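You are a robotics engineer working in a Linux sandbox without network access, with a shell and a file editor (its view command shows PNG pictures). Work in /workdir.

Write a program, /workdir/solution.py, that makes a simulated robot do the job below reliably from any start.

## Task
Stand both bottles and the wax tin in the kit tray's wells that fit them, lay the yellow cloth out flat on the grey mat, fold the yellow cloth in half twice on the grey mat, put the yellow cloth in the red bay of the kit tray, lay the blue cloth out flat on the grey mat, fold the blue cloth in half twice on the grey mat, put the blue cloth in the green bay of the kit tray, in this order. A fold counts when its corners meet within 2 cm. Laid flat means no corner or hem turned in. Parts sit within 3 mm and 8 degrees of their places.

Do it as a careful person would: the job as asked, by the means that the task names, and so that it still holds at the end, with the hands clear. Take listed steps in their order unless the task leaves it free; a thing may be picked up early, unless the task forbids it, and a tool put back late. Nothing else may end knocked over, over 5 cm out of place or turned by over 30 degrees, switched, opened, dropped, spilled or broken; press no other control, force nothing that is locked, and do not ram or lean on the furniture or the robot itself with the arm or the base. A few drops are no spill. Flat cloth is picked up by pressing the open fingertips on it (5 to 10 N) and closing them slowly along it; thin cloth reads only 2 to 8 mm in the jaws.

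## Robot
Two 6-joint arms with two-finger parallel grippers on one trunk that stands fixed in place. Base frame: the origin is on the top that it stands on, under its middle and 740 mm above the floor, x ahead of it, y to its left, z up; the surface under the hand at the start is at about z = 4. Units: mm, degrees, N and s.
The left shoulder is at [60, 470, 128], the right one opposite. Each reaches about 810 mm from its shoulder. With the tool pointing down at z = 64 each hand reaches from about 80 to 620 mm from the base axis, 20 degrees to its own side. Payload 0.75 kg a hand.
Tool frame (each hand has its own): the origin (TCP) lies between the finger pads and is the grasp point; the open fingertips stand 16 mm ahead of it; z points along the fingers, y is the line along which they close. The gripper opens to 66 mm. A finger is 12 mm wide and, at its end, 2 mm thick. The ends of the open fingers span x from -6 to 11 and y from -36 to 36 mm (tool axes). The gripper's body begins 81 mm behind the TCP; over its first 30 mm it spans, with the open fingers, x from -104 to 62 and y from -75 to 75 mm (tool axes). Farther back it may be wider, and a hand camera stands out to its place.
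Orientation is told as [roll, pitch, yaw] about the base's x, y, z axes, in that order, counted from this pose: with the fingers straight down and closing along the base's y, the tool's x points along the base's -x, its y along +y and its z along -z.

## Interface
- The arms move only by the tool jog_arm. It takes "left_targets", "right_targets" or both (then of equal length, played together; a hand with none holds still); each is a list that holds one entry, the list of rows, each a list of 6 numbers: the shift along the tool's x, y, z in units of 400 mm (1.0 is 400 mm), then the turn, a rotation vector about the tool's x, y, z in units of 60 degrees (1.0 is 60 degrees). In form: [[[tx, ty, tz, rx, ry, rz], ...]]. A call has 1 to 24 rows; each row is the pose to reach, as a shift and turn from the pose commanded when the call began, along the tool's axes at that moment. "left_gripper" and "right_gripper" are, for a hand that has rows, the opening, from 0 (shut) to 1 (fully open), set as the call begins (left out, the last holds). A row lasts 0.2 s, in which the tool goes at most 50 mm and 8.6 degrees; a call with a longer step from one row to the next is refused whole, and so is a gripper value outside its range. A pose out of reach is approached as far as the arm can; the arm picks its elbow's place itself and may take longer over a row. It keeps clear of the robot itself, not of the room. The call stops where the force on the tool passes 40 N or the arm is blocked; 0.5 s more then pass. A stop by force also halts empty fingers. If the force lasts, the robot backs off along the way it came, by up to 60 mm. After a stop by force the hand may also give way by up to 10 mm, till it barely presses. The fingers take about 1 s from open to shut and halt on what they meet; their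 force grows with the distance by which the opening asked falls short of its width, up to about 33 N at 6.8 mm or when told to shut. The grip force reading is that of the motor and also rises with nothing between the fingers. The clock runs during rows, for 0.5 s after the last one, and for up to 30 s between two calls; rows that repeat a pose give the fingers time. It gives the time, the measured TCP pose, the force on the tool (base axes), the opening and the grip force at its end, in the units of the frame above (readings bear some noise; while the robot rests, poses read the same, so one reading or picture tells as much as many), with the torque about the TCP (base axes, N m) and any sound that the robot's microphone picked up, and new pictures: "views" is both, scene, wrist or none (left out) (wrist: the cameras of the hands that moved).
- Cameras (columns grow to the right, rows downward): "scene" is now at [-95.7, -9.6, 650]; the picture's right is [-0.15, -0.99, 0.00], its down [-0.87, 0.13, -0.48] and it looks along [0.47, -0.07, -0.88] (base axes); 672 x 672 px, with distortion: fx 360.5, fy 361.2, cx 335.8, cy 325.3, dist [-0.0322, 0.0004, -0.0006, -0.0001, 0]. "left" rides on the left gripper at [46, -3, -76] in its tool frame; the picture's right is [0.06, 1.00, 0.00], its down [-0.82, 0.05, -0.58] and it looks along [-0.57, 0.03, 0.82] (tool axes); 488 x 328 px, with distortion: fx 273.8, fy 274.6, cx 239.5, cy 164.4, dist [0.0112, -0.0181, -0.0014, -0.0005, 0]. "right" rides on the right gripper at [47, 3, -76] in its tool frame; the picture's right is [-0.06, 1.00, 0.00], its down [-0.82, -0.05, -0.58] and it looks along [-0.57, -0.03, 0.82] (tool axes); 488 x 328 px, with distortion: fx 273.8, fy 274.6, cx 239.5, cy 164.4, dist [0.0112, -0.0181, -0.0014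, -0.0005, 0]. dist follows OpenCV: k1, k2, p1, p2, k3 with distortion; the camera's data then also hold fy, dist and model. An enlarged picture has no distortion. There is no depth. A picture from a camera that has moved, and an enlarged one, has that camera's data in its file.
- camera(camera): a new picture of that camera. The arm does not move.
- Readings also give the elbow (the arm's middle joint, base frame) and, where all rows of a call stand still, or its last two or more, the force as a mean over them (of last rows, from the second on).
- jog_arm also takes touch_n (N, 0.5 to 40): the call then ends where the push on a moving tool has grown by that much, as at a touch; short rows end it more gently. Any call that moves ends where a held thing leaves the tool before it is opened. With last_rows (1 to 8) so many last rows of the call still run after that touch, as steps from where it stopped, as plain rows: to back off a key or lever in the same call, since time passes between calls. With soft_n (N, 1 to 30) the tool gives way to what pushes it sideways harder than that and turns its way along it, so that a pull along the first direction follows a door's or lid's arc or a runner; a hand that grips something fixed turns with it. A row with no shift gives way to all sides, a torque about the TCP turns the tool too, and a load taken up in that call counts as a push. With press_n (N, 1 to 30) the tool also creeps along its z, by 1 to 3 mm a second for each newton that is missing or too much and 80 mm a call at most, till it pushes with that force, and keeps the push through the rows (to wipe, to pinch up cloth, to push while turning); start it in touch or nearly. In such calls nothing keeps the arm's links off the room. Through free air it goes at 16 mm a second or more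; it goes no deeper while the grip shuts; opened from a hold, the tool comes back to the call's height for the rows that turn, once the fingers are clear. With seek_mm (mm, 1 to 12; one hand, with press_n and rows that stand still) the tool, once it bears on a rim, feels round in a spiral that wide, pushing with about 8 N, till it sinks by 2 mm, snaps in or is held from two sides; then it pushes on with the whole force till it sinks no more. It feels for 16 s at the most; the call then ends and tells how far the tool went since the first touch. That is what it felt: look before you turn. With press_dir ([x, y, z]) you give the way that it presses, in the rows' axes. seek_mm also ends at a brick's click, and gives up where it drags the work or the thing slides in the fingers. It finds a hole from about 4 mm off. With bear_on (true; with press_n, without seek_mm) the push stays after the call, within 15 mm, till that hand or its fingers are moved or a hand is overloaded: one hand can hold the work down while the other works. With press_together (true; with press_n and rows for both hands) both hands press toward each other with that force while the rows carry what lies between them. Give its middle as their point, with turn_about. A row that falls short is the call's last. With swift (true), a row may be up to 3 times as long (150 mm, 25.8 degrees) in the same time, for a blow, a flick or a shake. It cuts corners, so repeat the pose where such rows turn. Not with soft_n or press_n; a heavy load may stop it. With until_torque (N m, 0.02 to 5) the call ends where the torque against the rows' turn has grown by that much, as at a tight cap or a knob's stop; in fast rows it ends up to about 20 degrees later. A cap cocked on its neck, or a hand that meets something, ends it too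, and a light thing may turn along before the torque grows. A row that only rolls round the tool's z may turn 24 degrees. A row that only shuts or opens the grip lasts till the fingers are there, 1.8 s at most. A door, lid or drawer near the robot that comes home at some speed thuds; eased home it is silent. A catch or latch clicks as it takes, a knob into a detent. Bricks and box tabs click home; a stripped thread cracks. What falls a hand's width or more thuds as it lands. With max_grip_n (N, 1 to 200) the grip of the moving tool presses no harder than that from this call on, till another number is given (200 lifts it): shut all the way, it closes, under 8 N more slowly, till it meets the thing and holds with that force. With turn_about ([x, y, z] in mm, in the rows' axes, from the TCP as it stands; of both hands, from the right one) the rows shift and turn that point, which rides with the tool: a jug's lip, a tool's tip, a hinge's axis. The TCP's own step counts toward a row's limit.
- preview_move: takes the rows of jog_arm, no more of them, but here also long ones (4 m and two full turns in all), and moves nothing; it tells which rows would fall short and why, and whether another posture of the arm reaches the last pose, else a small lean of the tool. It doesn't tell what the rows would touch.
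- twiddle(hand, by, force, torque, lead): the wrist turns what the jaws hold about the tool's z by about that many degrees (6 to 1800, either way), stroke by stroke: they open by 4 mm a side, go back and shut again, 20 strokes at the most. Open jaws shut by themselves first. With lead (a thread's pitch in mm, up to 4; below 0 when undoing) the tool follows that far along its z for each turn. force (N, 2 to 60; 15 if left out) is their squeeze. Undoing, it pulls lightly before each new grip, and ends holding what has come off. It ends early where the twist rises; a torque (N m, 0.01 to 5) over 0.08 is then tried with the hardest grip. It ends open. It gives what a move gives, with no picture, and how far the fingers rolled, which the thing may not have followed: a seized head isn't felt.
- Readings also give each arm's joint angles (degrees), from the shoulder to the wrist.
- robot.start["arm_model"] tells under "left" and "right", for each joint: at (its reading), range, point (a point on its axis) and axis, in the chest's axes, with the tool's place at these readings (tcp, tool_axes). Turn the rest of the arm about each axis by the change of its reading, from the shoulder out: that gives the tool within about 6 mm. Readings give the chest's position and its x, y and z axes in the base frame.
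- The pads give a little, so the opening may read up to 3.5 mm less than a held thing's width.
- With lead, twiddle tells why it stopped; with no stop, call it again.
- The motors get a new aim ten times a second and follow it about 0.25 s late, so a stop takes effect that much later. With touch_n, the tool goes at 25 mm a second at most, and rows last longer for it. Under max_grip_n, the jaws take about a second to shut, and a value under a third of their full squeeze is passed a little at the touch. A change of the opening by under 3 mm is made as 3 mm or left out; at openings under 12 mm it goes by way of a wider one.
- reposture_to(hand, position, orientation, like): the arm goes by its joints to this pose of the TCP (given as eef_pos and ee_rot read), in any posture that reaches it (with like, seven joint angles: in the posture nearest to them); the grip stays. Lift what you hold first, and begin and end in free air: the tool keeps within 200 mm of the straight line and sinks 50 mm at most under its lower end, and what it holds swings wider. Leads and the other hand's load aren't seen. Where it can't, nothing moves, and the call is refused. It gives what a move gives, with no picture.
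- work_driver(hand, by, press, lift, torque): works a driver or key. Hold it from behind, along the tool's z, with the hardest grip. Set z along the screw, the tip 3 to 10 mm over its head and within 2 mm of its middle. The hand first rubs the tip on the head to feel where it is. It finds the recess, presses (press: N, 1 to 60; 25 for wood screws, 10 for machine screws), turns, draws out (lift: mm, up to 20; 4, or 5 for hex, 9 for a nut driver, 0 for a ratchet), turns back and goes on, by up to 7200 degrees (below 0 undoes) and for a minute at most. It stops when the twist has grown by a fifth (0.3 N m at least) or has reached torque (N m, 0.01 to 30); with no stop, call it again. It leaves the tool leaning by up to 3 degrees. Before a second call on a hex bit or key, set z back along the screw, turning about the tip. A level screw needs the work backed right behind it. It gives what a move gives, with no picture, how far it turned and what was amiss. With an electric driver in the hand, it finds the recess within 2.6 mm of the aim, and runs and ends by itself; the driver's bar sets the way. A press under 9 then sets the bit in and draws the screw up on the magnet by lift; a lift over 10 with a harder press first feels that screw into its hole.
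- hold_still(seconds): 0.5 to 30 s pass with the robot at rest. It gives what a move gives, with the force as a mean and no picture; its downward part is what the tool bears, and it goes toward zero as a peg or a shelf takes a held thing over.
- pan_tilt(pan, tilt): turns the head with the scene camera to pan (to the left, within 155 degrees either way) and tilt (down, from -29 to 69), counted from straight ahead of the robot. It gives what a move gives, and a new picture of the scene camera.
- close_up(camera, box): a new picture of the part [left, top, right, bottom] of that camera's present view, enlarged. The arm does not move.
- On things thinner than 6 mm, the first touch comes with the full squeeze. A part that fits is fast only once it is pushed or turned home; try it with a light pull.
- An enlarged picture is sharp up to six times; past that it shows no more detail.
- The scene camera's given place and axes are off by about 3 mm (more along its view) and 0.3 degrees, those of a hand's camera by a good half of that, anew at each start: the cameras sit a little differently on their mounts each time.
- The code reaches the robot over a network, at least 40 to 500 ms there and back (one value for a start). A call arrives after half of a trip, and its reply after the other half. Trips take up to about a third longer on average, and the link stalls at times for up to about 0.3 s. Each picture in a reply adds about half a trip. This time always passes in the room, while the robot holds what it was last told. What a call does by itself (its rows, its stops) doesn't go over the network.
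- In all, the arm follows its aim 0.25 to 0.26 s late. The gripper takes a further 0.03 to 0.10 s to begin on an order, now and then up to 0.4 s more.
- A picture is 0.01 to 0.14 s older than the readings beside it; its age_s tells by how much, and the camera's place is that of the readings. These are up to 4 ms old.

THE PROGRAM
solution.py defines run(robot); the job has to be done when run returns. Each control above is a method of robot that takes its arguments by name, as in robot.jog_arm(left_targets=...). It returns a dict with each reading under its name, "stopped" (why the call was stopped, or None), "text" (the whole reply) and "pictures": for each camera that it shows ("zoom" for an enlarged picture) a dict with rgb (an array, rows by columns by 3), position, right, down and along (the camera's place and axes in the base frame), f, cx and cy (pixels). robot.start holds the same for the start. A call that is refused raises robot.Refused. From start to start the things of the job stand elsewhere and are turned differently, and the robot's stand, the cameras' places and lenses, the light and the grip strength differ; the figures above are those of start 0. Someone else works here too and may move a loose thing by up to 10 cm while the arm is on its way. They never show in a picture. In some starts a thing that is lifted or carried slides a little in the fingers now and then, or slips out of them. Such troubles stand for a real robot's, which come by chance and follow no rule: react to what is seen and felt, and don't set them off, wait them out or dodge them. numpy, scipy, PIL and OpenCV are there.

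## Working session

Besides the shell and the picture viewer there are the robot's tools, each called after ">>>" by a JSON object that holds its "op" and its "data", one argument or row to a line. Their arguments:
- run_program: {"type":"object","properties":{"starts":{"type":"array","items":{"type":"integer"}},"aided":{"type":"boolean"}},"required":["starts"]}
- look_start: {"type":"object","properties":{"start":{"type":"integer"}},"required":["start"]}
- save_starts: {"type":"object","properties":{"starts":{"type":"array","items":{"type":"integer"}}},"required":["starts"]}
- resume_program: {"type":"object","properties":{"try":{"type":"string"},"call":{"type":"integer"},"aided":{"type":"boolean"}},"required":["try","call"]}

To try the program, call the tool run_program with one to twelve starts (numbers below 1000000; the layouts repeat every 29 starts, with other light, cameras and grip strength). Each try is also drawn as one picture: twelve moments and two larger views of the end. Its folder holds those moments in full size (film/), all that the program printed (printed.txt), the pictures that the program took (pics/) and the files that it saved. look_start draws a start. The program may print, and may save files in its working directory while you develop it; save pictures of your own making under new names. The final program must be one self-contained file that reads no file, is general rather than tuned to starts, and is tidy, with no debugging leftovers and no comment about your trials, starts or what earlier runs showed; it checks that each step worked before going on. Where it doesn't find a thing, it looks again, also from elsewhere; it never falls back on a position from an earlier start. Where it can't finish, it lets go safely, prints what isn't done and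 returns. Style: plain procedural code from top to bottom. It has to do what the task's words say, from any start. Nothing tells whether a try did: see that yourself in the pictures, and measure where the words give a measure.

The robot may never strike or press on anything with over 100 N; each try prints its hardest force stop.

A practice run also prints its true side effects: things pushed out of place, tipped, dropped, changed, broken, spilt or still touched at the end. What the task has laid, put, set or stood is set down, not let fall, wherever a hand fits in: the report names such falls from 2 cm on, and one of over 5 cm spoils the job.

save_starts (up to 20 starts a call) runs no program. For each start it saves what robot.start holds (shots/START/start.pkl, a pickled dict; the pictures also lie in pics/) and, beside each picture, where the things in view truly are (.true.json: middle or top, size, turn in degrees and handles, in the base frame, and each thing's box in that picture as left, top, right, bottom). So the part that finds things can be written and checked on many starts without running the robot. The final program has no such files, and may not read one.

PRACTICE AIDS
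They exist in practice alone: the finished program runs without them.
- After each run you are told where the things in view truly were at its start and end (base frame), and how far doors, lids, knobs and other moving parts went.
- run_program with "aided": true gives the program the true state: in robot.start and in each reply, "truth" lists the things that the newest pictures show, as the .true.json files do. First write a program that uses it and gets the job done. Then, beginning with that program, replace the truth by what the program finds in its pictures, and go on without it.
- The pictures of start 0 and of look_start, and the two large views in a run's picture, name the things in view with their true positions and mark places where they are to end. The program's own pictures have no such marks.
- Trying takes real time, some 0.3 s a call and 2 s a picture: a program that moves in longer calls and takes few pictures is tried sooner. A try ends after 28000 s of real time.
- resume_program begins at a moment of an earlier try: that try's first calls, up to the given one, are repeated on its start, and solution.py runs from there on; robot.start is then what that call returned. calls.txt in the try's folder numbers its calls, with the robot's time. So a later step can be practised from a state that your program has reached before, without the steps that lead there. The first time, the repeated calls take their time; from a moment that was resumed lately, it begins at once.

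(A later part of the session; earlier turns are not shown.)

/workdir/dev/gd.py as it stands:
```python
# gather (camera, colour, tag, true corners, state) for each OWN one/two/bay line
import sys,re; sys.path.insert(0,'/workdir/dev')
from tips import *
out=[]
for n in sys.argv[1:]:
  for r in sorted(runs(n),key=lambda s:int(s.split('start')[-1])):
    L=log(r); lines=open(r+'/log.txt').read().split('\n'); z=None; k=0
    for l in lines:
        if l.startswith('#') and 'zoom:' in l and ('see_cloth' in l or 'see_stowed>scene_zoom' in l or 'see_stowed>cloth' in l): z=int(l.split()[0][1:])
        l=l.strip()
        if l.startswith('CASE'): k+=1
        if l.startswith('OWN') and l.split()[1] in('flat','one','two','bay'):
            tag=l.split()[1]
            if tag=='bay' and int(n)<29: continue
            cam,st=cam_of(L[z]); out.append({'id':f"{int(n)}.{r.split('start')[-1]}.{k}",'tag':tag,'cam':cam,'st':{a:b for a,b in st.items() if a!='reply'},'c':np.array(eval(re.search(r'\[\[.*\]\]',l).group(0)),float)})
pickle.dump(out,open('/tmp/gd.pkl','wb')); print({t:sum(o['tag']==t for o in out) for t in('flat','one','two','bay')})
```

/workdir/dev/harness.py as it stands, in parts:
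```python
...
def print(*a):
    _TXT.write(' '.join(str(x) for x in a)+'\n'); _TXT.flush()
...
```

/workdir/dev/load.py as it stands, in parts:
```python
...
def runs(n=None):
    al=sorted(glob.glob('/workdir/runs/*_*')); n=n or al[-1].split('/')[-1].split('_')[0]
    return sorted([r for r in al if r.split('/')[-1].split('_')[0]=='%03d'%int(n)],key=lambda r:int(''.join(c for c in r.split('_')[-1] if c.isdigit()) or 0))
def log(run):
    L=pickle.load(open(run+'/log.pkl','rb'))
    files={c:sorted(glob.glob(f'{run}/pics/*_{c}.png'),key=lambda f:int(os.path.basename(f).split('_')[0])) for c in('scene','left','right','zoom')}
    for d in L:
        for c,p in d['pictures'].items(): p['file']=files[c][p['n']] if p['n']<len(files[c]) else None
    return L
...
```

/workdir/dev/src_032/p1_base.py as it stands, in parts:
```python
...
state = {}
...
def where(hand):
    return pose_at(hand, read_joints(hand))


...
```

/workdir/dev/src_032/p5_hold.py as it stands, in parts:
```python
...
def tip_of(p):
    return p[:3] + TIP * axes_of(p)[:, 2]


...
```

View /workdir/view/a.png

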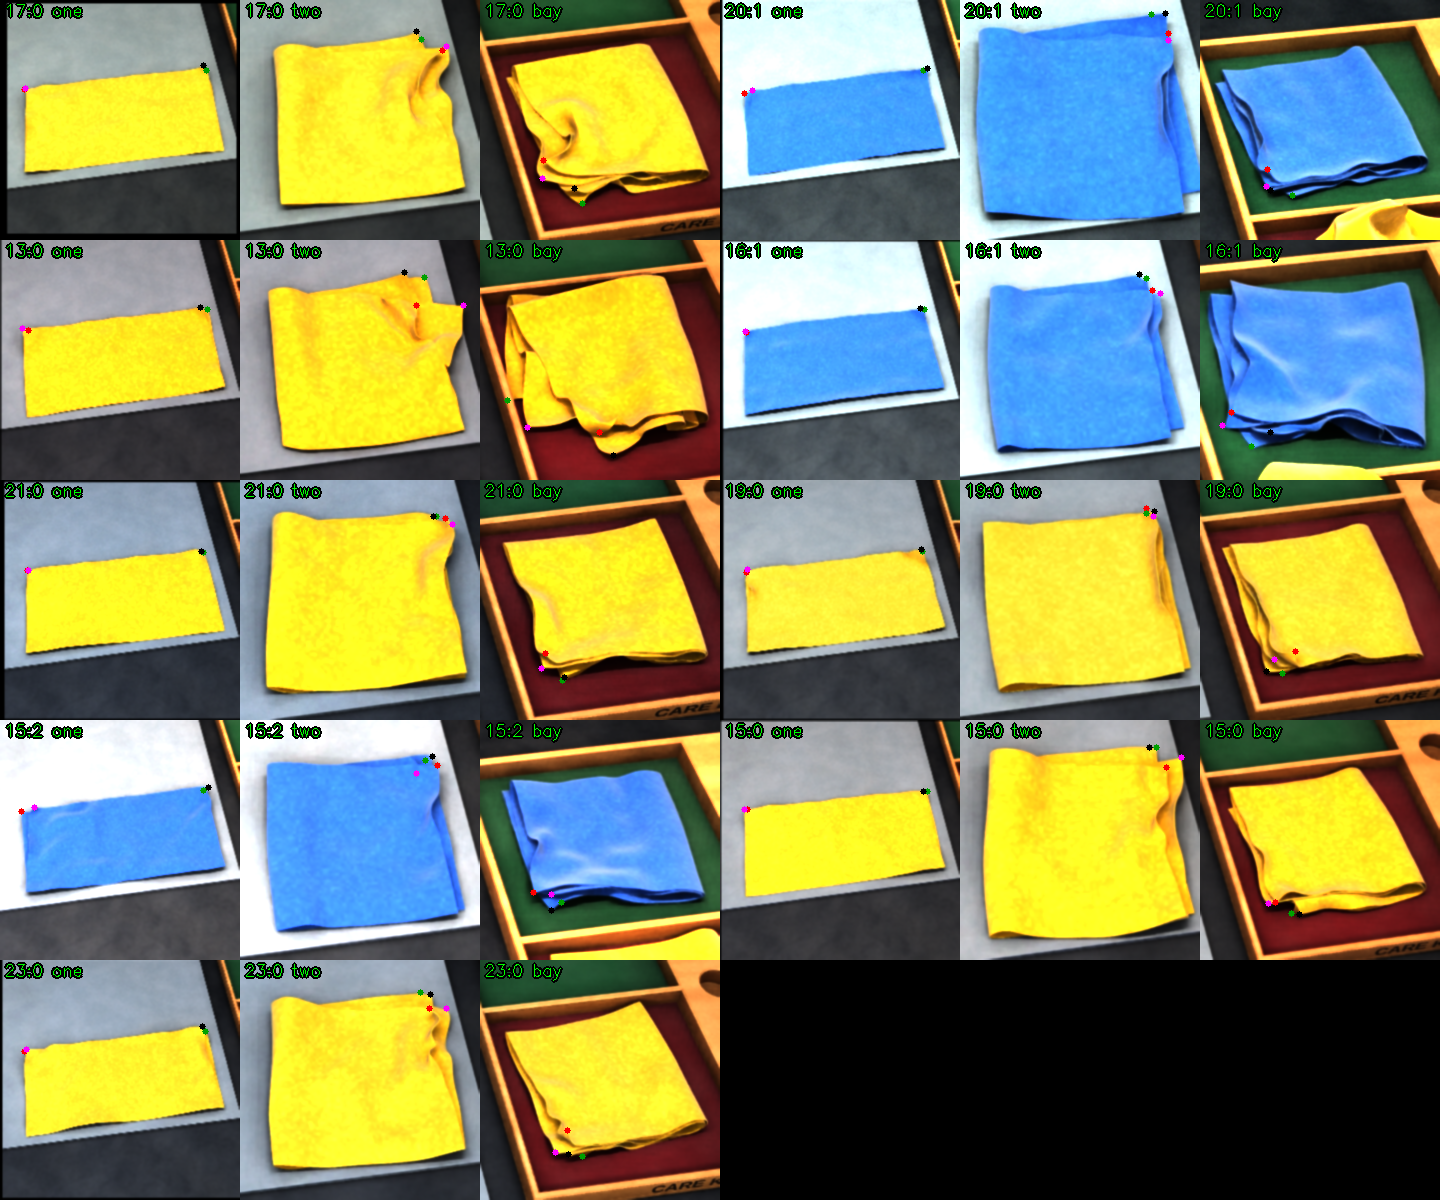

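```bash
cd /workdir; cat dev/sp2.py; python3 dev/sp2.py 032 | cut -c1-420
```

```text
import sys; sys.path.insert(0,'/workdir/dev')
from tips import *
for r in runs(sys.argv[1]):
    L=log(r); out=[]; last=''; k=0
    for d in L:
        w=[x for x in ('iron','slide','stretch_and_lay','draw_out','shake_out','fold_flat','fold_again','stow','take_back','let_go') if x in d['stack']]
        w={'iron':'i','slide':'s','stretch_and_lay':'L','draw_out':'D','shake_out':'H','fold_flat':'[1','fold_again':'2','stow':'S]','take_back':'T','let_go':'!'}[w[0]] if w else ''
        if 'zoom' in d['pictures'] and ('see_cloth' in d['stack'] or 'see_stowed' in d['stack'][-2:]): k+=1
        if w and w!=last: out.append(w+('(%d)'%(k-1) if w=='[1' else ''))
        if w or 'see_cloth' in d['stack']: last=w
    print(r.split('start')[-1],''.join(out))
12 DLLiiiLiii[1(10)2S]DLLLi!
13 DL!LsiiLi[1(8)2S]DLLi[1(16)2S]
14 DLLiii[1(6)2S]DLLLDLHDL!
15 Li[1(2)2S]DLsiii[1(12)2S]TDLLi[1(20)2S]
16 L!Li[1(3)2S]DLLi[1(11)2S]TDDDDHL!
17 DLLiiLii[1(8)2S]DLii[1(16)2S]
18 DDLsLiii[1(8)2S]!!
19 DLii[1(4)2S]DLLDLHLLi!
20 Lsii[1(4)2S]DLLi[1(12)2S]
21 LLiii[1(5)2S]DLLii[1(14)!Li[1(17)2!
22 LLiiiLiiiLii[1(12)2S]!
23 LLiii[1(5)2S]DLLi[1(13)2S]
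```

```bash
cd /workdir; for s in 12 22 17 14 19; do echo "== $s"; grep -E 'SEEN|SPAN|PAIR|FOLD1|SETBACK|^#.*(iron>travel|slide>travel)' runs/032_start$s/log.txt | sed -E 's/^#[0-9]+ .*(iron|slide)>travel.* t=([0-9]+).*/ \1@\2/; s/ +SEEN [a-z]+ area/\nS/; s/ +SPAN ([0-9]+) way (-?1).*/ span\1 w\2/; s/ +PAIR.*, ([0-9.]+)\)/ m\1/; s/ +PAIR None/ m-/; s/\. +/ /g; s/\.\]/]/g; s/ \| [0-9.]+ top [0-9.]+//; s/ D\[.*//' | tr -d '\n' | sed 's/S 0/\nS 0/g; s/S 1/\nS 1/g' | awk '$2>0.35' | head -22 | cut -c1-150; done
```

```text
== 12
S 0.42 [151 181 207 152] [ 1 12 28 14] rag 29 m-
S 0.40 [237 92 310 173] [53 33 18 22] rag 48   PAIR ([[387.0, 204.0], [224.0, 84.0]], np.float64(0.151)) span156 w1
S 0.79 [233 255 241 207] [ 6 13 10 13] rag 19   PAIR ([[246.0, -107.0], [493.0, -125.0]], np.float64(0.193)) span205 w1
S 0.98 [253 249 251 253] [ 2 10 16 2] rag 9 o87/0/1 o110/2/12 o118/1/2 X144/7/1 iron@220 iron@239 iron@241 iron@260 iron@262
S 1.00 [254 254 255 254] [ 1 7 11 4] rag 5 o87/1/1 o108/1/11 m128/1/1 X144/1/1 iron@290
S 1.01 [255 253 255 256] [ 2 6 11 4] rag 6 o87/1/1 o108/1/10 m126/1/3 X145/1/1 iron@316
S 1.01 [256 254 254 255] [ 2 6 11 4] rag 6 o89/0/1 o106/1/10 m122/1/3 X146/1/1   PAIR ([[264.0, 112.0], [279.0, -142.0]], np.float64(0.543)) span210 w
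S 0.99 [255 253 253 253] [ 8 14 5 10] rag 3 U146/1/10 o101/1/6 o101/1/1 X165/2/8 iron@390 iron@409 iron@411 iron@430 iron@432 iron@451 iron@454
S 1.01 [257 256 254 253] [ 5 10 3 2] rag 3 m126/0/8 o117/0/2 o104/2/1 o111/1/11 iron@481
S 1.02 [257 257 257 254] [ 5 13 3 3] rag 3 m128/1/8 X168/2/1 o104/2/1 o112/1/11 iron@508
S 1.02 [256 255 257 255] [4 9 2 4] rag 3 m128/1/8 X142/0/1 o103/2/1 o110/1/11   FOLD1
S 0.51 [259 128 254 128] [4 5 1 1] rag 3
S 0.49 [153 272 100 304] [60 12 27 19] rag 43   PAIR ([[376.0, 215.0], [192.0, 50.0]], np.float64(0.25)) span193 w1
S 0.95 [251 255 255 230] [ 2 7 11 5] rag 6 o84/0/1 o111/1/1 U134/5/15 m126/2/1   PAIR ([[268.0, 97.0], [280.0, -148.0]], np.float64(0.541)) span201 w1
S 0.95 [256 264 252 224] [17 9 13 1] rag 9 U140/0/12 o115/1/1 o116/1/18 o117/0/5   PAIR ([[246.0, -143.0], [498.0, -137.0]], np.float64(0.199)) span22
S 0.99 [253 261 255 247] [16 8 11 13] rag 11 o113/1/1 o107/1/1 o114/2/1 o115/1/27 iron@877 iron@896 iron@899 iron@917 iron@919 iron@939 iron@941
S 1.00 [255 256 253 254] [15 3 12 2] rag 7 X139/1/1 o98/1/1 X146/2/1 o83/2/16
== 22
S 0.38 [142 178 205 149] [ 3 17 27 20] rag 29   PAIR ([[285.0, 300.0], [246.0, 95.0]], np.float64(0.247)) span164 w-1
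S 0.93 [222 242 256 262] [28 3 8 6] rag 20 U172/4/12 o106/1/1 o110/0/4 o95/0/4   PAIR ([[487.0, 110.0], [510.0, -144.0]], np.float64(0.653)) span214 w
S 1.00 [255 257 255 255] [13 13 6 21] rag 13 U168/1/13 U131/7/11 o109/1/1 o118/2/7 iron@176 iron@195 iron@198 iron@216
S 0.99 [258 256 251 250] [ 8 15 5 21] rag 6 U154/1/12 U128/6/13 o109/1/1 X170/6/1 iron@244 iron@263 iron@266 iron@283
S 1.01 [258 258 255 253] [ 9 14 5 22] rag 8 U152/1/12 U119/6/13 o109/1/1 X174/7/1 iron@312 iron@331
S 1.01 [257 258 255 252] [ 8 8 5 24] rag 11 U153/1/12 U128/1/11 o113/1/1 X175/7/1   PAIR ([[231.0, 76.0], [233.0, -174.0]], np.float64(0.268)) span202
S 1.00 [255 255 255 252] [26 4 3 3] rag 19 U162/0/13 o108/1/1 o115/1/7 o97/1/2 iron@405 iron@423 iron@441 iron@444
S 1.00 [254 252 256 254] [18 4 4 0] rag 8 U128/0/10 o110/0/1 m127/1/1 o110/1/1 iron@471
S 0.99 [251 252 256 251] [16 3 6 1] rag 6 U132/1/9 o106/1/1 m125/1/1 o115/1/1 iron@499
S 0.99 [252 252 255 251] [16 3 5 1] rag 5 m137/1/8 o109/1/1 m125/0/1 o118/1/1   PAIR ([[474.0, 79.0], [466.0, -173.0]], np.float64(0.294)) span203 w-1
S 0.99 [247 255 258 251] [ 5 14 5 11] rag 3 U146/5/16 U153/7/9 o108/1/1 X141/0/7 iron@574 iron@594 iron@596 iron@613
S 1.02 [257 257 256 254] [9 7 5 5] rag 4 U160/2/15 U130/1/10 o111/1/1 o113/1/8 iron@641
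S 0.99 [249 254 256 248] [4 5 7 4] rag 4 U140/1/13 U130/0/10 o110/1/1 o108/1/8   FOLD1
S 0.51 [260 130 251 129] [11 10 2 2] rag 4
== 17
S 0.43 [155 198 202 141] [28 7 18 17] rag 21   PAIR ([[305.0, 384.0], [199.0, 201.0]], np.float64(0.013))
S 0.63 [273 191 312 197] [ 9 90 7 19] rag 52   PAIR ([[233.0, 101.0], [305.0, -126.0]], np.float64(0.157)) span218 w1
S 0.84 [263 292 411 17] [12 5 45 25] rag 256   PAIR ([[335.0, 163.0], [265.0, -72.0]], np.float64(0.442)) span202 w1
S 0.97 [247 264 260 234] [ 5 6 21 13] rag 14 o82/1/10 o104/0/1 o114/1/9 o89/1/11 iron@225 iron@245 iron@248
S 0.97 [253 261 254 234] [ 3 6 10 5] rag 3 m123/1/7 o108/0/1 X167/1/5 o86/1/8 iron@277
S 0.98 [252 262 256 235] [ 3 5 10 4] rag 3 m121/1/7 o104/0/1 X166/1/5 o85/2/8   PAIR ([[254.0, 104.0], [241.0, -144.0]], np.float64(0.323)) span199 w1
S 1.01 [256 258 255 252] [ 6 12 5 8] rag 5 o98/1/1 X156/1/7 o60/2/16 o115/1/7 iron@355 iron@375 iron@378 iron@398 iron@400
S 1.02 [259 258 253 253] [5 9 2 6] rag 4 o98/0/1 o106/1/3 o74/1/12 o112/1/1 iron@430
S 1.02 [258 258 255 253] [5 7 2 7] rag 4 o96/0/1 o116/0/5 o73/2/13 o116/0/1   FOLD1
S 0.51 [252 129 257 129] [3 0 3 2] rag 2
S 0.46 [234 186 284 151] [19 48 14 38] rag 29   PAIR ([[373.0, 222.0], [359.0, -22.0]], np.float64(0.302)) span186 w-1
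S 0.96 [240 251 256 248] [ 5 14 7 1] rag 11 o116/0/3 U150/3/15 o110/1/1 o84/1/5 iron@710 iron@731 iron@733 iron@754 iron@756
S 1.00 [253 254 253 254] [ 4 12 5 0] rag 3 o116/0/1 U163/0/14 o112/2/1 o91/2/5 iron@785
S 1.00 [252 252 252 253] [3 6 4 1] rag 2 o111/1/1 U141/0/12 o110/1/1 o87/2/5   FOLD1
S 0.52 [264 126 248 134] [ 8 10 1 1] rag 4
== 14
S 0.42 [232 173 285 97] [22 82 23 11] rag 58   PAIR ([[397.0, 198.0], [247.0, 64.0]], np.float64(0.087)) span142 w1
S 0.80 [198 259 223 237] [ 1 8 11 19] rag 13   PAIR ([[261.0, -108.0], [504.0, -122.0]], np.float64(0.132)) span205 w1
S 0.99 [255 254 253 250] [ 2 11 5 14] rag 9 o92/1/1 X143/0/1 m126/1/1 X144/1/8 iron@230 iron@250 iron@252 iron@271 iron@274
S 1.01 [255 254 255 254] [ 1 14 3 7] rag 5 o90/1/1 X161/4/1 o104/1/1 X170/2/4 iron@302
S 1.01 [255 256 256 254] [ 1 14 3 8] rag 5 o90/0/1 X156/6/1 o106/1/1 X166/1/4 iron@330
S 1.01 [256 256 256 254] [ 1 14 3 8] rag 5 o90/1/1 X157/6/1 o109/1/1 X165/1/4   FOLD1
S 0.51 [255 128 254 128] [2 7 1 2] rag 4
S 0.40 [160 141 274 136] [ 9 6 39 27] rag 26   PAIR ([[377.0, 213.0], [343.0, -36.0]], np.float64(0.051)) span191 w-1
S 0.51 [219 239 197 95] [ 7 6 20 3] rag 26   PAIR ([[490.0, -61.0], [296.0, -156.0]], np.float64(0.117)) span171 w-1
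S 0.67 [264 295 67 216] [ 9 20 1 4] rag 72   PAIR ([[504.0, 87.0], [508.0, -65.0]], np.float64(0.103)) span117 w-1
S 0.74 [154 266 223 246] [22 3 0 8] rag 12   PAIR ([[276.0, -100.0], [541.0, -146.0]], np.float64(0.039))
S 0.37 [139 260 90 284] [ 7 59 22 17] rag 38   PAIR ([[413.0, 54.0], [516.0, -115.0]], np.float64(0.045)) span178 w-1
S 0.55 [285 188 187 186] [30 12 34 32] rag 41
S 0.48 [148 345 241 156] [64 31 39 9] rag 54   PAIR ([[421.0, 51.0], [530.0, -134.0]], np.float64(0.034))
S 0.50 [116 181 390 211] [18 15 16 38] rag 42   PAIR ([[287.0, -46.0], [487.0, -156.0]], np.float64(0.145)) span184 w1
S 0.99 [251 253 252 254] [ 7 3 9 13] rag 3 o108/1/1 o107/0/1 o112/0/17 o116/1/20
== 19
S 0.41 [174 185 194 151] [29 20 29 22] rag 51 m-
S 0.42 [124 144 302 232] [ 1 38 20 28] rag 29   PAIR ([[394.0, 211.0], [205.0, 65.0]], np.float64(0.19)) span190 w1
S 0.94 [258 243 241 254] [ 9 10 20 5] rag 25 U149/1/9 U136/0/13 m119/4/28 m129/1/1 iron@180 iron@201 iron@204 iron@224 iron@227 iron@248 iron@251
S 1.01 [257 255 248 255] [9 6 1 3] rag 4 U153/1/9 U135/0/11 o98/1/24 m123/1/1 iron@281
S 1.01 [255 254 253 255] [7 5 4 2] rag 4 m137/0/8 U138/0/12 o99/1/24 m125/1/1   FOLD1
S 0.51 [255 132 256 127] [2 5 5 4] rag 3
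S 0.50 [130 259 193 222] [47 21 2 18] rag 44   PAIR ([[395.0, 225.0], [442.0, 62.0]], np.float64(0.055)) span135 w-1
S 0.79 [175 248 225 267] [ 2 18 4 11] rag 22   PAIR ([[535.0, 98.0], [285.0, 66.0]], np.float64(0.374)) span236 w1
S 0.83 [239 150 291 271] [ 8 12 5 30] rag 18   PAIR ([[432.0, 73.0], [291.0, 13.0]], np.float64(0.035))
S 0.41 [251 137 263 83] [ 8 13 33 12] rag 21   PAIR ([[316.0, 222.0], [234.0, 37.0]], np.float64(0.051)) span174 w1
S 0.62 [264 100 260 253] [21 15 2 31] rag 33
S 0.40 [106 270 138 236] [11 13 20 38] rag 34   PAIR ([[327.0, 43.0], [468.0, -23.0]], np.float64(0.062)) span121 w-1
S 0.86 [201 247 262 244] [ 3 10 10 10] rag 34   PAIR ([[526.0, 96.0], [543.0, -145.0]], np.float64(0.256)) span208 w-1
S 0.98 [255 258 252 244] [17 3 16 2] rag 7 U155/1/13 o100/1/1 X164/4/1 o72/2/8 iron@883 iron@905 iron@907 iron@928 iron@930
S 1.00 [257 258 252 248] [14 1 15 1] rag 7 U137/0/9 o96/0/1 m130/1/2 o73/2/7
```

```bash
cd /workdir; python3 - <<'E'
import json,glob,collections,sys
c=collections.Counter()
for s in range(29):
    f=glob.glob(f'shots/{s}/pics/*scene*.true.json')+glob.glob(f'shots/{s}/*scene*.true.json')
    t=json.load(open(f[0])); t=t if isinstance(t,list) else t.get('things',t)
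    m=[x for x in t if x['name']=='grey mat'][0]['top'][:2]; c[tuple(m)]+=1
    if tuple(m)!=(395,-10): print(s,m,end='; ')
print(c)
E
grep -h 'EAR arch' runs/031*/log.txt | cut -c1-80 | head -12
python3 - <<'E'
import sys; sys.path.insert(0,'/workdir/dev')
from tips import *
for r in runs(32):
    L=log(r); prev=None
    for i,d in enumerate(L):
        if d['what']!='jog_arm' or 'fold_again' not in d['stack']: continue
        st=pickle.loads(d['state']); state.update(st); state['reply']=d
        nx=L[i+1]['stack']
        if 'scoop' in d['stack'] and 'travel' in d['stack']: plan=None
        if 'scoop' in d['stack'] and 'descend' in d['stack'] and 'descend' not in nx: plan=pickle.loads(L[i+1]['state'])['aim']['right']
        if 'scoop' in d['stack'] and 'scoop' not in nx: a=tip_of(where('right'))-tip_of(plan); lean=where('right')[3:]
        if d['stack'][-3:-1]==['descend','move'] and 'hold_down' in nx and 'hold_down' not in d['stack']:
            g=pickle.loads(L[i+1]['state'])['aim']['right']; print(r[-2:],'plan',plan.round(),'scoop',a[:2].round(1),lean.round(),'down',(tip_of(where('right'))-tip_of(g)).round(1))
E
```

```text
0 [345.0, -10.0]; 3 [395.0, -60.0]; 5 [295.0, -10.0]; 7 [345.0, -60.0]; 18 [345.0, -60.0]; 22 [345.0, -60.0]; 24 [345.0, -60.0]; 27 [395.0, -60.0]; Counter({(395.0, -10.0): 21, (345.0, -60.0): 4, (395.0, -60.0): 2, (345.0, -10.0): 1, (295.0, -10.0): 1})
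   EAR arch 0 (77, 8) at 19 gap 0.0 (77, 8) (77, 8)
   EAR arch 0 (9, 5) at 17 gap 0.0 (4, 0) (5, 2)
   EAR arch 0 (15, 6) at 18 gap 0.0 (7, 0) (7, 4)
   EAR arch 0 (9, 5) at 21 gap 0.0 (3, 6) (1, 5)
   EAR arch 0 (14, 2) at 20 gap 0.0 (14, -1) (13, 0)
   EAR arch 0 (16, 5) at 17 gap 0.0 (15, -1) (13, 0)
   EAR arch 0 (15, 0) at 15 gap 0.0 (13, -1) (12, 0)
   EAR arch 0 (13, 6) at 21 gap 0.0 (8, 6) (7, 6)
   EAR arch 0 (7, 0) at 11 gap 0.0 (-4, -1) (1, 0)
   EAR arch 0 (13, 7) at 16 gap 0.0 (4, 0) (9, 0)
   EAR arch 0 (12, 0) at 18 gap 0.0 (13, -1) (12, 0)
   EAR arch 0 (10, 7) at 20 gap 0.0 (6, 6) (4, 5)
12 plan [289.  82.  26.   0.  15.  -5.] scoop [ -1.1 -11.8] [-0. 17. -1.] down [ 1.5 -0.1  4.6]
13 plan [319.  88.  34.   0.  24.  -4.] scoop [ -5.2 -14.9] [ 1. 25. -2.] down [-0.2  2.5  6.1]
13 plan [294.  83.  25.   0.  20.  -5.] scoop [ -3.8 -12.7] [ 0. 21. -2.] down [0.7 1.2 6.3]
14 plan [290.  77.  38.   0.  20.  -4.] scoop [ -2.7 -19.4] [ 0. 20. -3.] down [0.4 1.9 8.5]
15 plan [310.  82.  26.  -1.  23.  -6.] scoop [ -2.4 -11.3] [-0. 25. -2.] down [2.3 2.  6. ]
15 plan [281.  83.  24.  -0.  20.  -5.] scoop [ -1.9 -12.3] [ 0. 21. -2.] down [0.9 1.8 2.1]
15 plan [305.  82.  24.   1.  24.  -4.] scoop [  2.2 -11.3] [ 1. 25. -1.] down [1.5 2.  6. ]
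16 plan [292.  75.  28.  -0.  23.  -6.] scoop [-2.6 -8.5] [-0. 25. -2.] down [1.9 0.5 3.1]
16 plan [318.  76.  33.  -0.  28.  -5.] scoop [-0.1 -8.3] [-0. 29. -1.] down [1.9 1.2 8.6]
17 plan [313.  81.  25.  -0.  24.  -5.] scoop [ -2.  -14.2] [-1. 25. -2.] down [0.2 0.8 5.8]
17 plan [286.  79.  25.  -0.  15.  -5.] scoop [ -1.5 -10.4] [-0. 17. -1.] down [0.7 2.  5.4]
18 plan [263.  43.  33.  -1.  -0.  -4.] scoop [ -2.2 -14.6] [-1.  0. -2.] down [ 0.6 -0.8 -0.8]
19 plan [321.  74.  31.   1.  24.  -5.] scoop [ -2.3 -12.8] [ 1. 25. -2.] down [-0.3 -0.6  2.4]
20 plan [293.  80.  29.  -1.  20.  -6.] scoop [ -0.5 -11.9] [-1. 21. -1.] down [2.2 0.5 3.8]
20 plan [314.  79.  34.   1.  24.  -4.] scoop [ -3.7 -14.3] [ 2. 25. -2.] down [1.7 1.4 8.8]
21 plan [319.  73.  29.  -1.  23.  -8.] scoop [ -4.7 -13.6] [-0. 25. -4.] down [1.1 2.1 8.5]
21 plan [320.  73.  27.  -1.  23.  -6.] scoop [  0.1 -10.1] [-1. 25. -1.] down [1.4 0.7 6.1]
22 plan [262.  38.  40.   1.  -0.  -5.] scoop [ -3.9 -24.5] [ 1.  0. -4.] down [-0.  -0.6 -0.6]
23 plan [318.  85.  35.   0.  28.  -4.] scoop [ -2.7 -13.6] [ 1. 29. -2.] down [1.2 1.4 7.4]
23 plan [292.  81.  32.  -0.  20.  -5.] scoop [ -0.3 -12.9] [-1. 21. -1.] down [0.7 0.1 5.5]
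```

```bash
cd /workdir; python3 - <<'E'
import re,glob,numpy as np
for run in ('028','029','030','032'):
    R={}
    for d in glob.glob(f'runs/{run}_start*'):
        for l in open(d+'/log.txt'):
            l=l.strip()
            if l.startswith('CASE'): o=dict(x.split('=') for x in l.split()[3:]); key=o.get('hems','')+o['lanes'][:9]+o['height']
            if l.startswith(('OWN','WATCH')):
                t=l.split()[1]; c=np.array(eval(re.search(r'\[\[.*\]\]',l).group(0)))
                if t not in('flat','one','hang') and np.linalg.norm(c[:,None,:2]-c[:,:2],axis=2).max()<36: R.setdefault((key,t),[]).append(np.ptp(c[:,2]))
    for k,v in sorted(R.items()): print(run,k,round(np.mean(v),1),sorted(v) if k[1] in('two','bay') else '')
E
python3 dev/gd.py 028 029 030 032; cat dev/gf.py; python3 dev/gf.py one | tail -14 | cut -c1-150
```

```text
028 ('((14,12),6', 'bay') 13.0 [np.int64(8), np.int64(18)]
028 ('((14,12),6', 'down') 27.0 
028 ('((14,12),6', 'lane') 9.1 
028 ('((14,12),6', 'off') 16.6 
028 ('((14,12),6', 'two') 12.2 [np.int64(9), np.int64(10), np.int64(11), np.int64(14), np.int64(17)]
028 ('((14,12),9', 'bay') 21.0 [np.int64(14), np.int64(28)]
028 ('((14,12),9', 'lane') 9.5 
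028 ('((14,12),9', 'off') 24.0 
028 ('((14,12),9', 'two') 15.0 [np.int64(15)]
028 ('((46,8),(6', 'bay') 18.5 [np.int64(6), np.int64(17), np.int64(22), np.int64(29)]
028 ('((46,8),(6', 'down') 43.0 
028 ('((46,8),(6', 'lane') 8.1 
028 ('((46,8),(6', 'off') 16.4 
028 ('((46,8),(6', 'two') 9.6 [np.int64(3), np.int64(4), np.int64(8), np.int64(10), np.int64(11), np.int64(12), np.int64(19)]
028 ('((46,8),(9', 'bay') 14.5 [np.int64(13), np.int64(16)]
028 ('((46,8),(9', 'lane') 13.8 
028 ('((46,8),(9', 'off') 18.0 
028 ('((46,8),(9', 'two') 16.0 [np.int64(14), np.int64(15), np.int64(15), np.int64(20)]
029 ('((14,12),6', 'bay') 13.5 [np.int64(7), np.int64(7), np.int64(10), np.int64(10), np.int64(12), np.int64(12), np.int64(13), np.int64(15), np.int64(17), np.int64(18), np.int64(19), np.int64(22)]
029 ('((14,12),6', 'down') 31.5 
029 ('((14,12),6', 'lane') 10.3 
029 ('((14,12),6', 'off') 19.8 
029 ('((14,12),6', 'pat') 11.1 
029 ('((14,12),6', 'two') 11.4 [np.int64(4), np.int64(5), np.int64(5), np.int64(7), np.int64(7), np.int64(9), np.int64(10), np.int64(11), np.int64(13), np.int64(15), np.int64(17), np.int64(18), np.int64(19), np.int64(19)]
030 ('((14,12),6', 'bay') 10.7 [np.int64(9), np.int64(11), np.int64(12)]
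030 ('((14,12),6', 'down') 37.0 
030 ('((14,12),6', 'lane') 9.6 
030 ('((14,12),6', 'off') 20.0 
030 ('((14,12),6', 'two') 11.2 [np.int64(6), np.int64(10), np.int64(11), np.int64(13), np.int64(16)]
032 ('-1((14,12),6', 'bay') 11.0 [np.int64(11)]
032 ('-1((14,12),6', 'in') 14.0 
032 ('-1((14,12),6', 'two') 11.0 [np.int64(2), np.int64(4), np.int64(6), np.int64(7), np.int64(14), np.int64(15), np.int64(16), np.int64(16), np.int64(19)]
032 ('1((14,12),6', 'bay') 16.3 [np.int64(12), np.int64(14), np.int64(14), np.int64(14), np.int64(19), np.int64(20), np.int64(21)]
032 ('1((14,12),6', 'in') 15.9 
032 ('1((14,12),6', 'two') 15.5 [np.int64(10), np.int64(10), np.int64(13), np.int64(13), np.int64(17), np.int64(19), np.int64(21), np.int64(21)]
{'flat': 63, 'one': 62, 'two': 62, 'bay': 37}
import sys; sys.path.insert(0,'/workdir/dev')
from tips import *
np.set_printoptions(suppress=True,linewidth=170)
D=pickle.load(open('/tmp/gd.pkl','rb')); tag=sys.argv[1]; rows=[]
def far(c,n=2): return max(np.linalg.norm((a-b)[:n]) for a in c for b in c)
for o in D:
    if o['tag']!=tag: continue
    state.update(o['st']); col=state['colour']
    if tag=='bay':
        bay=np.r_[placed(BAYS[RED if col=='yellow' else GREEN],state['tray']),state['tray'][2]]; region=square_of(bay,np.array(BAY_SIZE)+50,TRAY_TOP); sh=cloth_shape(o['cam'],col,TRAY_FLOOR+6,region)
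    else: sh=cloth_shape(o['cam'],col,MAT_TOP+(5 if tag=='two' else 3),free_table())
    sh=squared_up(sh); c=o['c']; e=far(c) if tag!='one' else max(distance(c[0],c[3]),distance(c[1],c[2]))
    box=sorted(cv2.minAreaRect(sh['outline'].astype(np.float32))[1]); hull=cv2.contourArea(cv2.convexHull(sh['outline'].astype(np.float32)))
    rows.append((round(e),o['id'],round(sh['area']/1000,1),np.round(box).astype(int).tolist(),round(sh['area']/hull,3),sh['sides'].round().astype(int).tolist(),sh['missing'].round().astype(int).tolist(),round(sh['ragged'])))
for r in sorted(rows): print(*[str(x).replace(' ','') for x in r])
14 29.6.1 32.4 [134,257] 0.974 [256,128,248,131] [5,8,0,1] 4
14 30.10.1 33.1 [134,259] 0.978 [259,132,249,129] [7,8,0,1] 3
14 30.11.1 32.1 [131,259] 0.965 [255,130,254,122] [0,5,2,1] 4
15 28.13.1 32.7 [132,260] 0.976 [259,126,253,132] [7,13,1,1] 4
15 28.15.2 32.7 [133,259] 0.974 [256,126,253,132] [5,10,1,1] 4
15 29.5.1 33.1 [134,262] 0.976 [262,131,254,128] [11,10,2,1] 4
15 32.13.2 33.2 [134,260] 0.982 [260,127,254,132] [9,6,1,1] 2
16 28.21.2 31.8 [131,255] 0.978 [253,125,253,128] [7,6,0,2] 3
17 28.12.2 32.6 [131,258] 0.989 [257,125,256,132] [5,6,1,2] 5
17 32.19.1 32.9 [132,258] 0.982 [255,132,256,127] [2,5,5,4] 3
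18 28.14.2 32.3 [131,259] 0.97 [258,127,254,127] [13,3,0,1] 3
18 32.15.2 32.6 [134,261] 0.972 [262,125,247,133] [13,8,2,1] 5
19 32.14.1 32.5 [133,257] 0.97 [255,128,254,128] [2,7,1,2] 4
19 32.15.3 32.1 [129,260] 0.979 [247,129,261,125] [3,2,2,4] 2
```

```bash
cd /workdir; python3 dev/gf.py two | grep ' 32\.' | cut -c1-100; echo; python3 dev/gf.py bay | grep ' 32\.' | cut -c1-100; python3 dev/gf.py one | awk '{print $6,$7,$8}' | tr -d '[]' | tr ',' ' ' | python3 -c "
import sys,numpy as np
a=np.loadtxt(sys.stdin); print(a.min(0),a.max(0))"
```

```text
8 32.17.2 16.5 [131,133] 0.971 [128,130,130,127] [4,5,1,4] 2
9 32.12.1 16.0 [128,135] 0.958 [124,130,124,128] [3,3,1,2] 3
11 32.13.2 16.1 [129,134] 0.971 [120,134,130,126] [3,4,4,4] 1
14 32.15.2 17.3 [135,137] 0.983 [132,138,133,127] [4,11,5,1] 2
14 32.19.1 16.9 [131,135] 0.971 [129,132,128,131] [3,6,1,2] 1
16 32.21.1 16.1 [128,138] 0.95 [126,128,120,134] [7,1,4,1] 3
18 32.15.3 16.9 [130,138] 0.972 [129,131,126,134] [3,6,1,2] 2
21 32.16.2 17.0 [131,140] 0.957 [129,139,126,131] [4,9,6,3] 3
21 32.23.2 17.0 [134,136] 0.972 [132,134,131,127] [4,7,12,2] 5
24 32.16.1 16.9 [138,138] 0.955 [133,137,126,126] [5,7,8,1] 5
25 32.15.1 17.0 [133,141] 0.953 [125,136,129,136] [5,8,9,1] 4
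25 32.20.2 17.2 [131,143] 0.969 [133,146,123,128] [5,15,1,2] 2
27 32.17.1 16.7 [133,140] 0.945 [127,135,127,130] [3,4,13,1] 6
28 32.18.1 16.4 [135,135] 0.958 [131,128,123,132] [4,11,2,1] 3
29 32.20.1 16.8 [132,140] 0.957 [130,130,130,129] [4,4,6,1] 6
29 32.23.1 16.7 [132,138] 0.961 [130,133,125,131] [6,5,9,1] 3
31 32.22.1 16.9 [133,137] 0.961 [134,133,128,125] [3,9,1,2] 3
38 32.14.1 18.0 [135,142] 0.971 [141,133,137,128] [2,11,1,1] 6
49 32.13.1 17.3 [141,146] 0.933 [118,142,146,129] [6,3,25,1] 18
98 32.21.3 16.8 [136,157] 0.933 [122,128,153,132] [10,3,28,1] 23

16 32.12.1 15.9 [126,136] 0.953 [125,127,125,128] [4,3,5,2] 3
18 32.21.1 15.4 [132,133] 0.925 [123,129,130,112] [1,5,2,3] 6
21 32.15.3 16.0 [130,136] 0.945 [124,138,131,115] [3,8,3,7] 3
22 32.19.1 15.7 [130,133] 0.958 [124,130,131,117] [0,2,3,0] 3
22 32.23.1 16.5 [135,135] 0.953 [130,131,133,120] [5,7,2,1] 3
23 32.20.2 16.3 [131,135] 0.955 [126,127,132,129] [7,6,4,10] 4
26 32.15.1 16.7 [135,138] 0.949 [132,136,129,125] [11,10,4,4] 3
30 32.16.2 15.6 [132,139] 0.903 [113,126,135,126] [5,2,3,8] 13
40 32.17.1 16.6 [135,136] 0.958 [127,138,130,126] [12,8,6,7] 9
68 32.14.1 17.2 [140,143] 0.943 [141,135,127,126] [8,15,2,5] 7
80 32.23.2 15.1 [129,153] 0.933 [109,145,131,133] [19,3,26,13] 23
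81 32.13.1 17.0 [139,154] 0.94 [136,144,134,109] [7,10,6,5] 20
100 32.17.2 17.3 [133,159] 0.952 [125,127,124,165] [29,1,2,7] 20
107 32.13.2 15.7 [143,156] 0.936 [140,132,141,123] [19,10,9,10] 15
112 32.20.1 18.1 [146,171] 0.92 [128,110,144,185] [18,1,8,19] 12
137 32.15.2 18.0 [157,174] 0.856 [126,146,158,151] [21,15,1,32] 42
198 32.16.1 20.1 [129,226] 0.87 [113,193,94,224] [30,21,17,14] 18
[247. 125. 246. 122.   0.   0.   0.   0.   1.] [264. 134. 261. 134.  14.  16.   5.   6.   9.]
```

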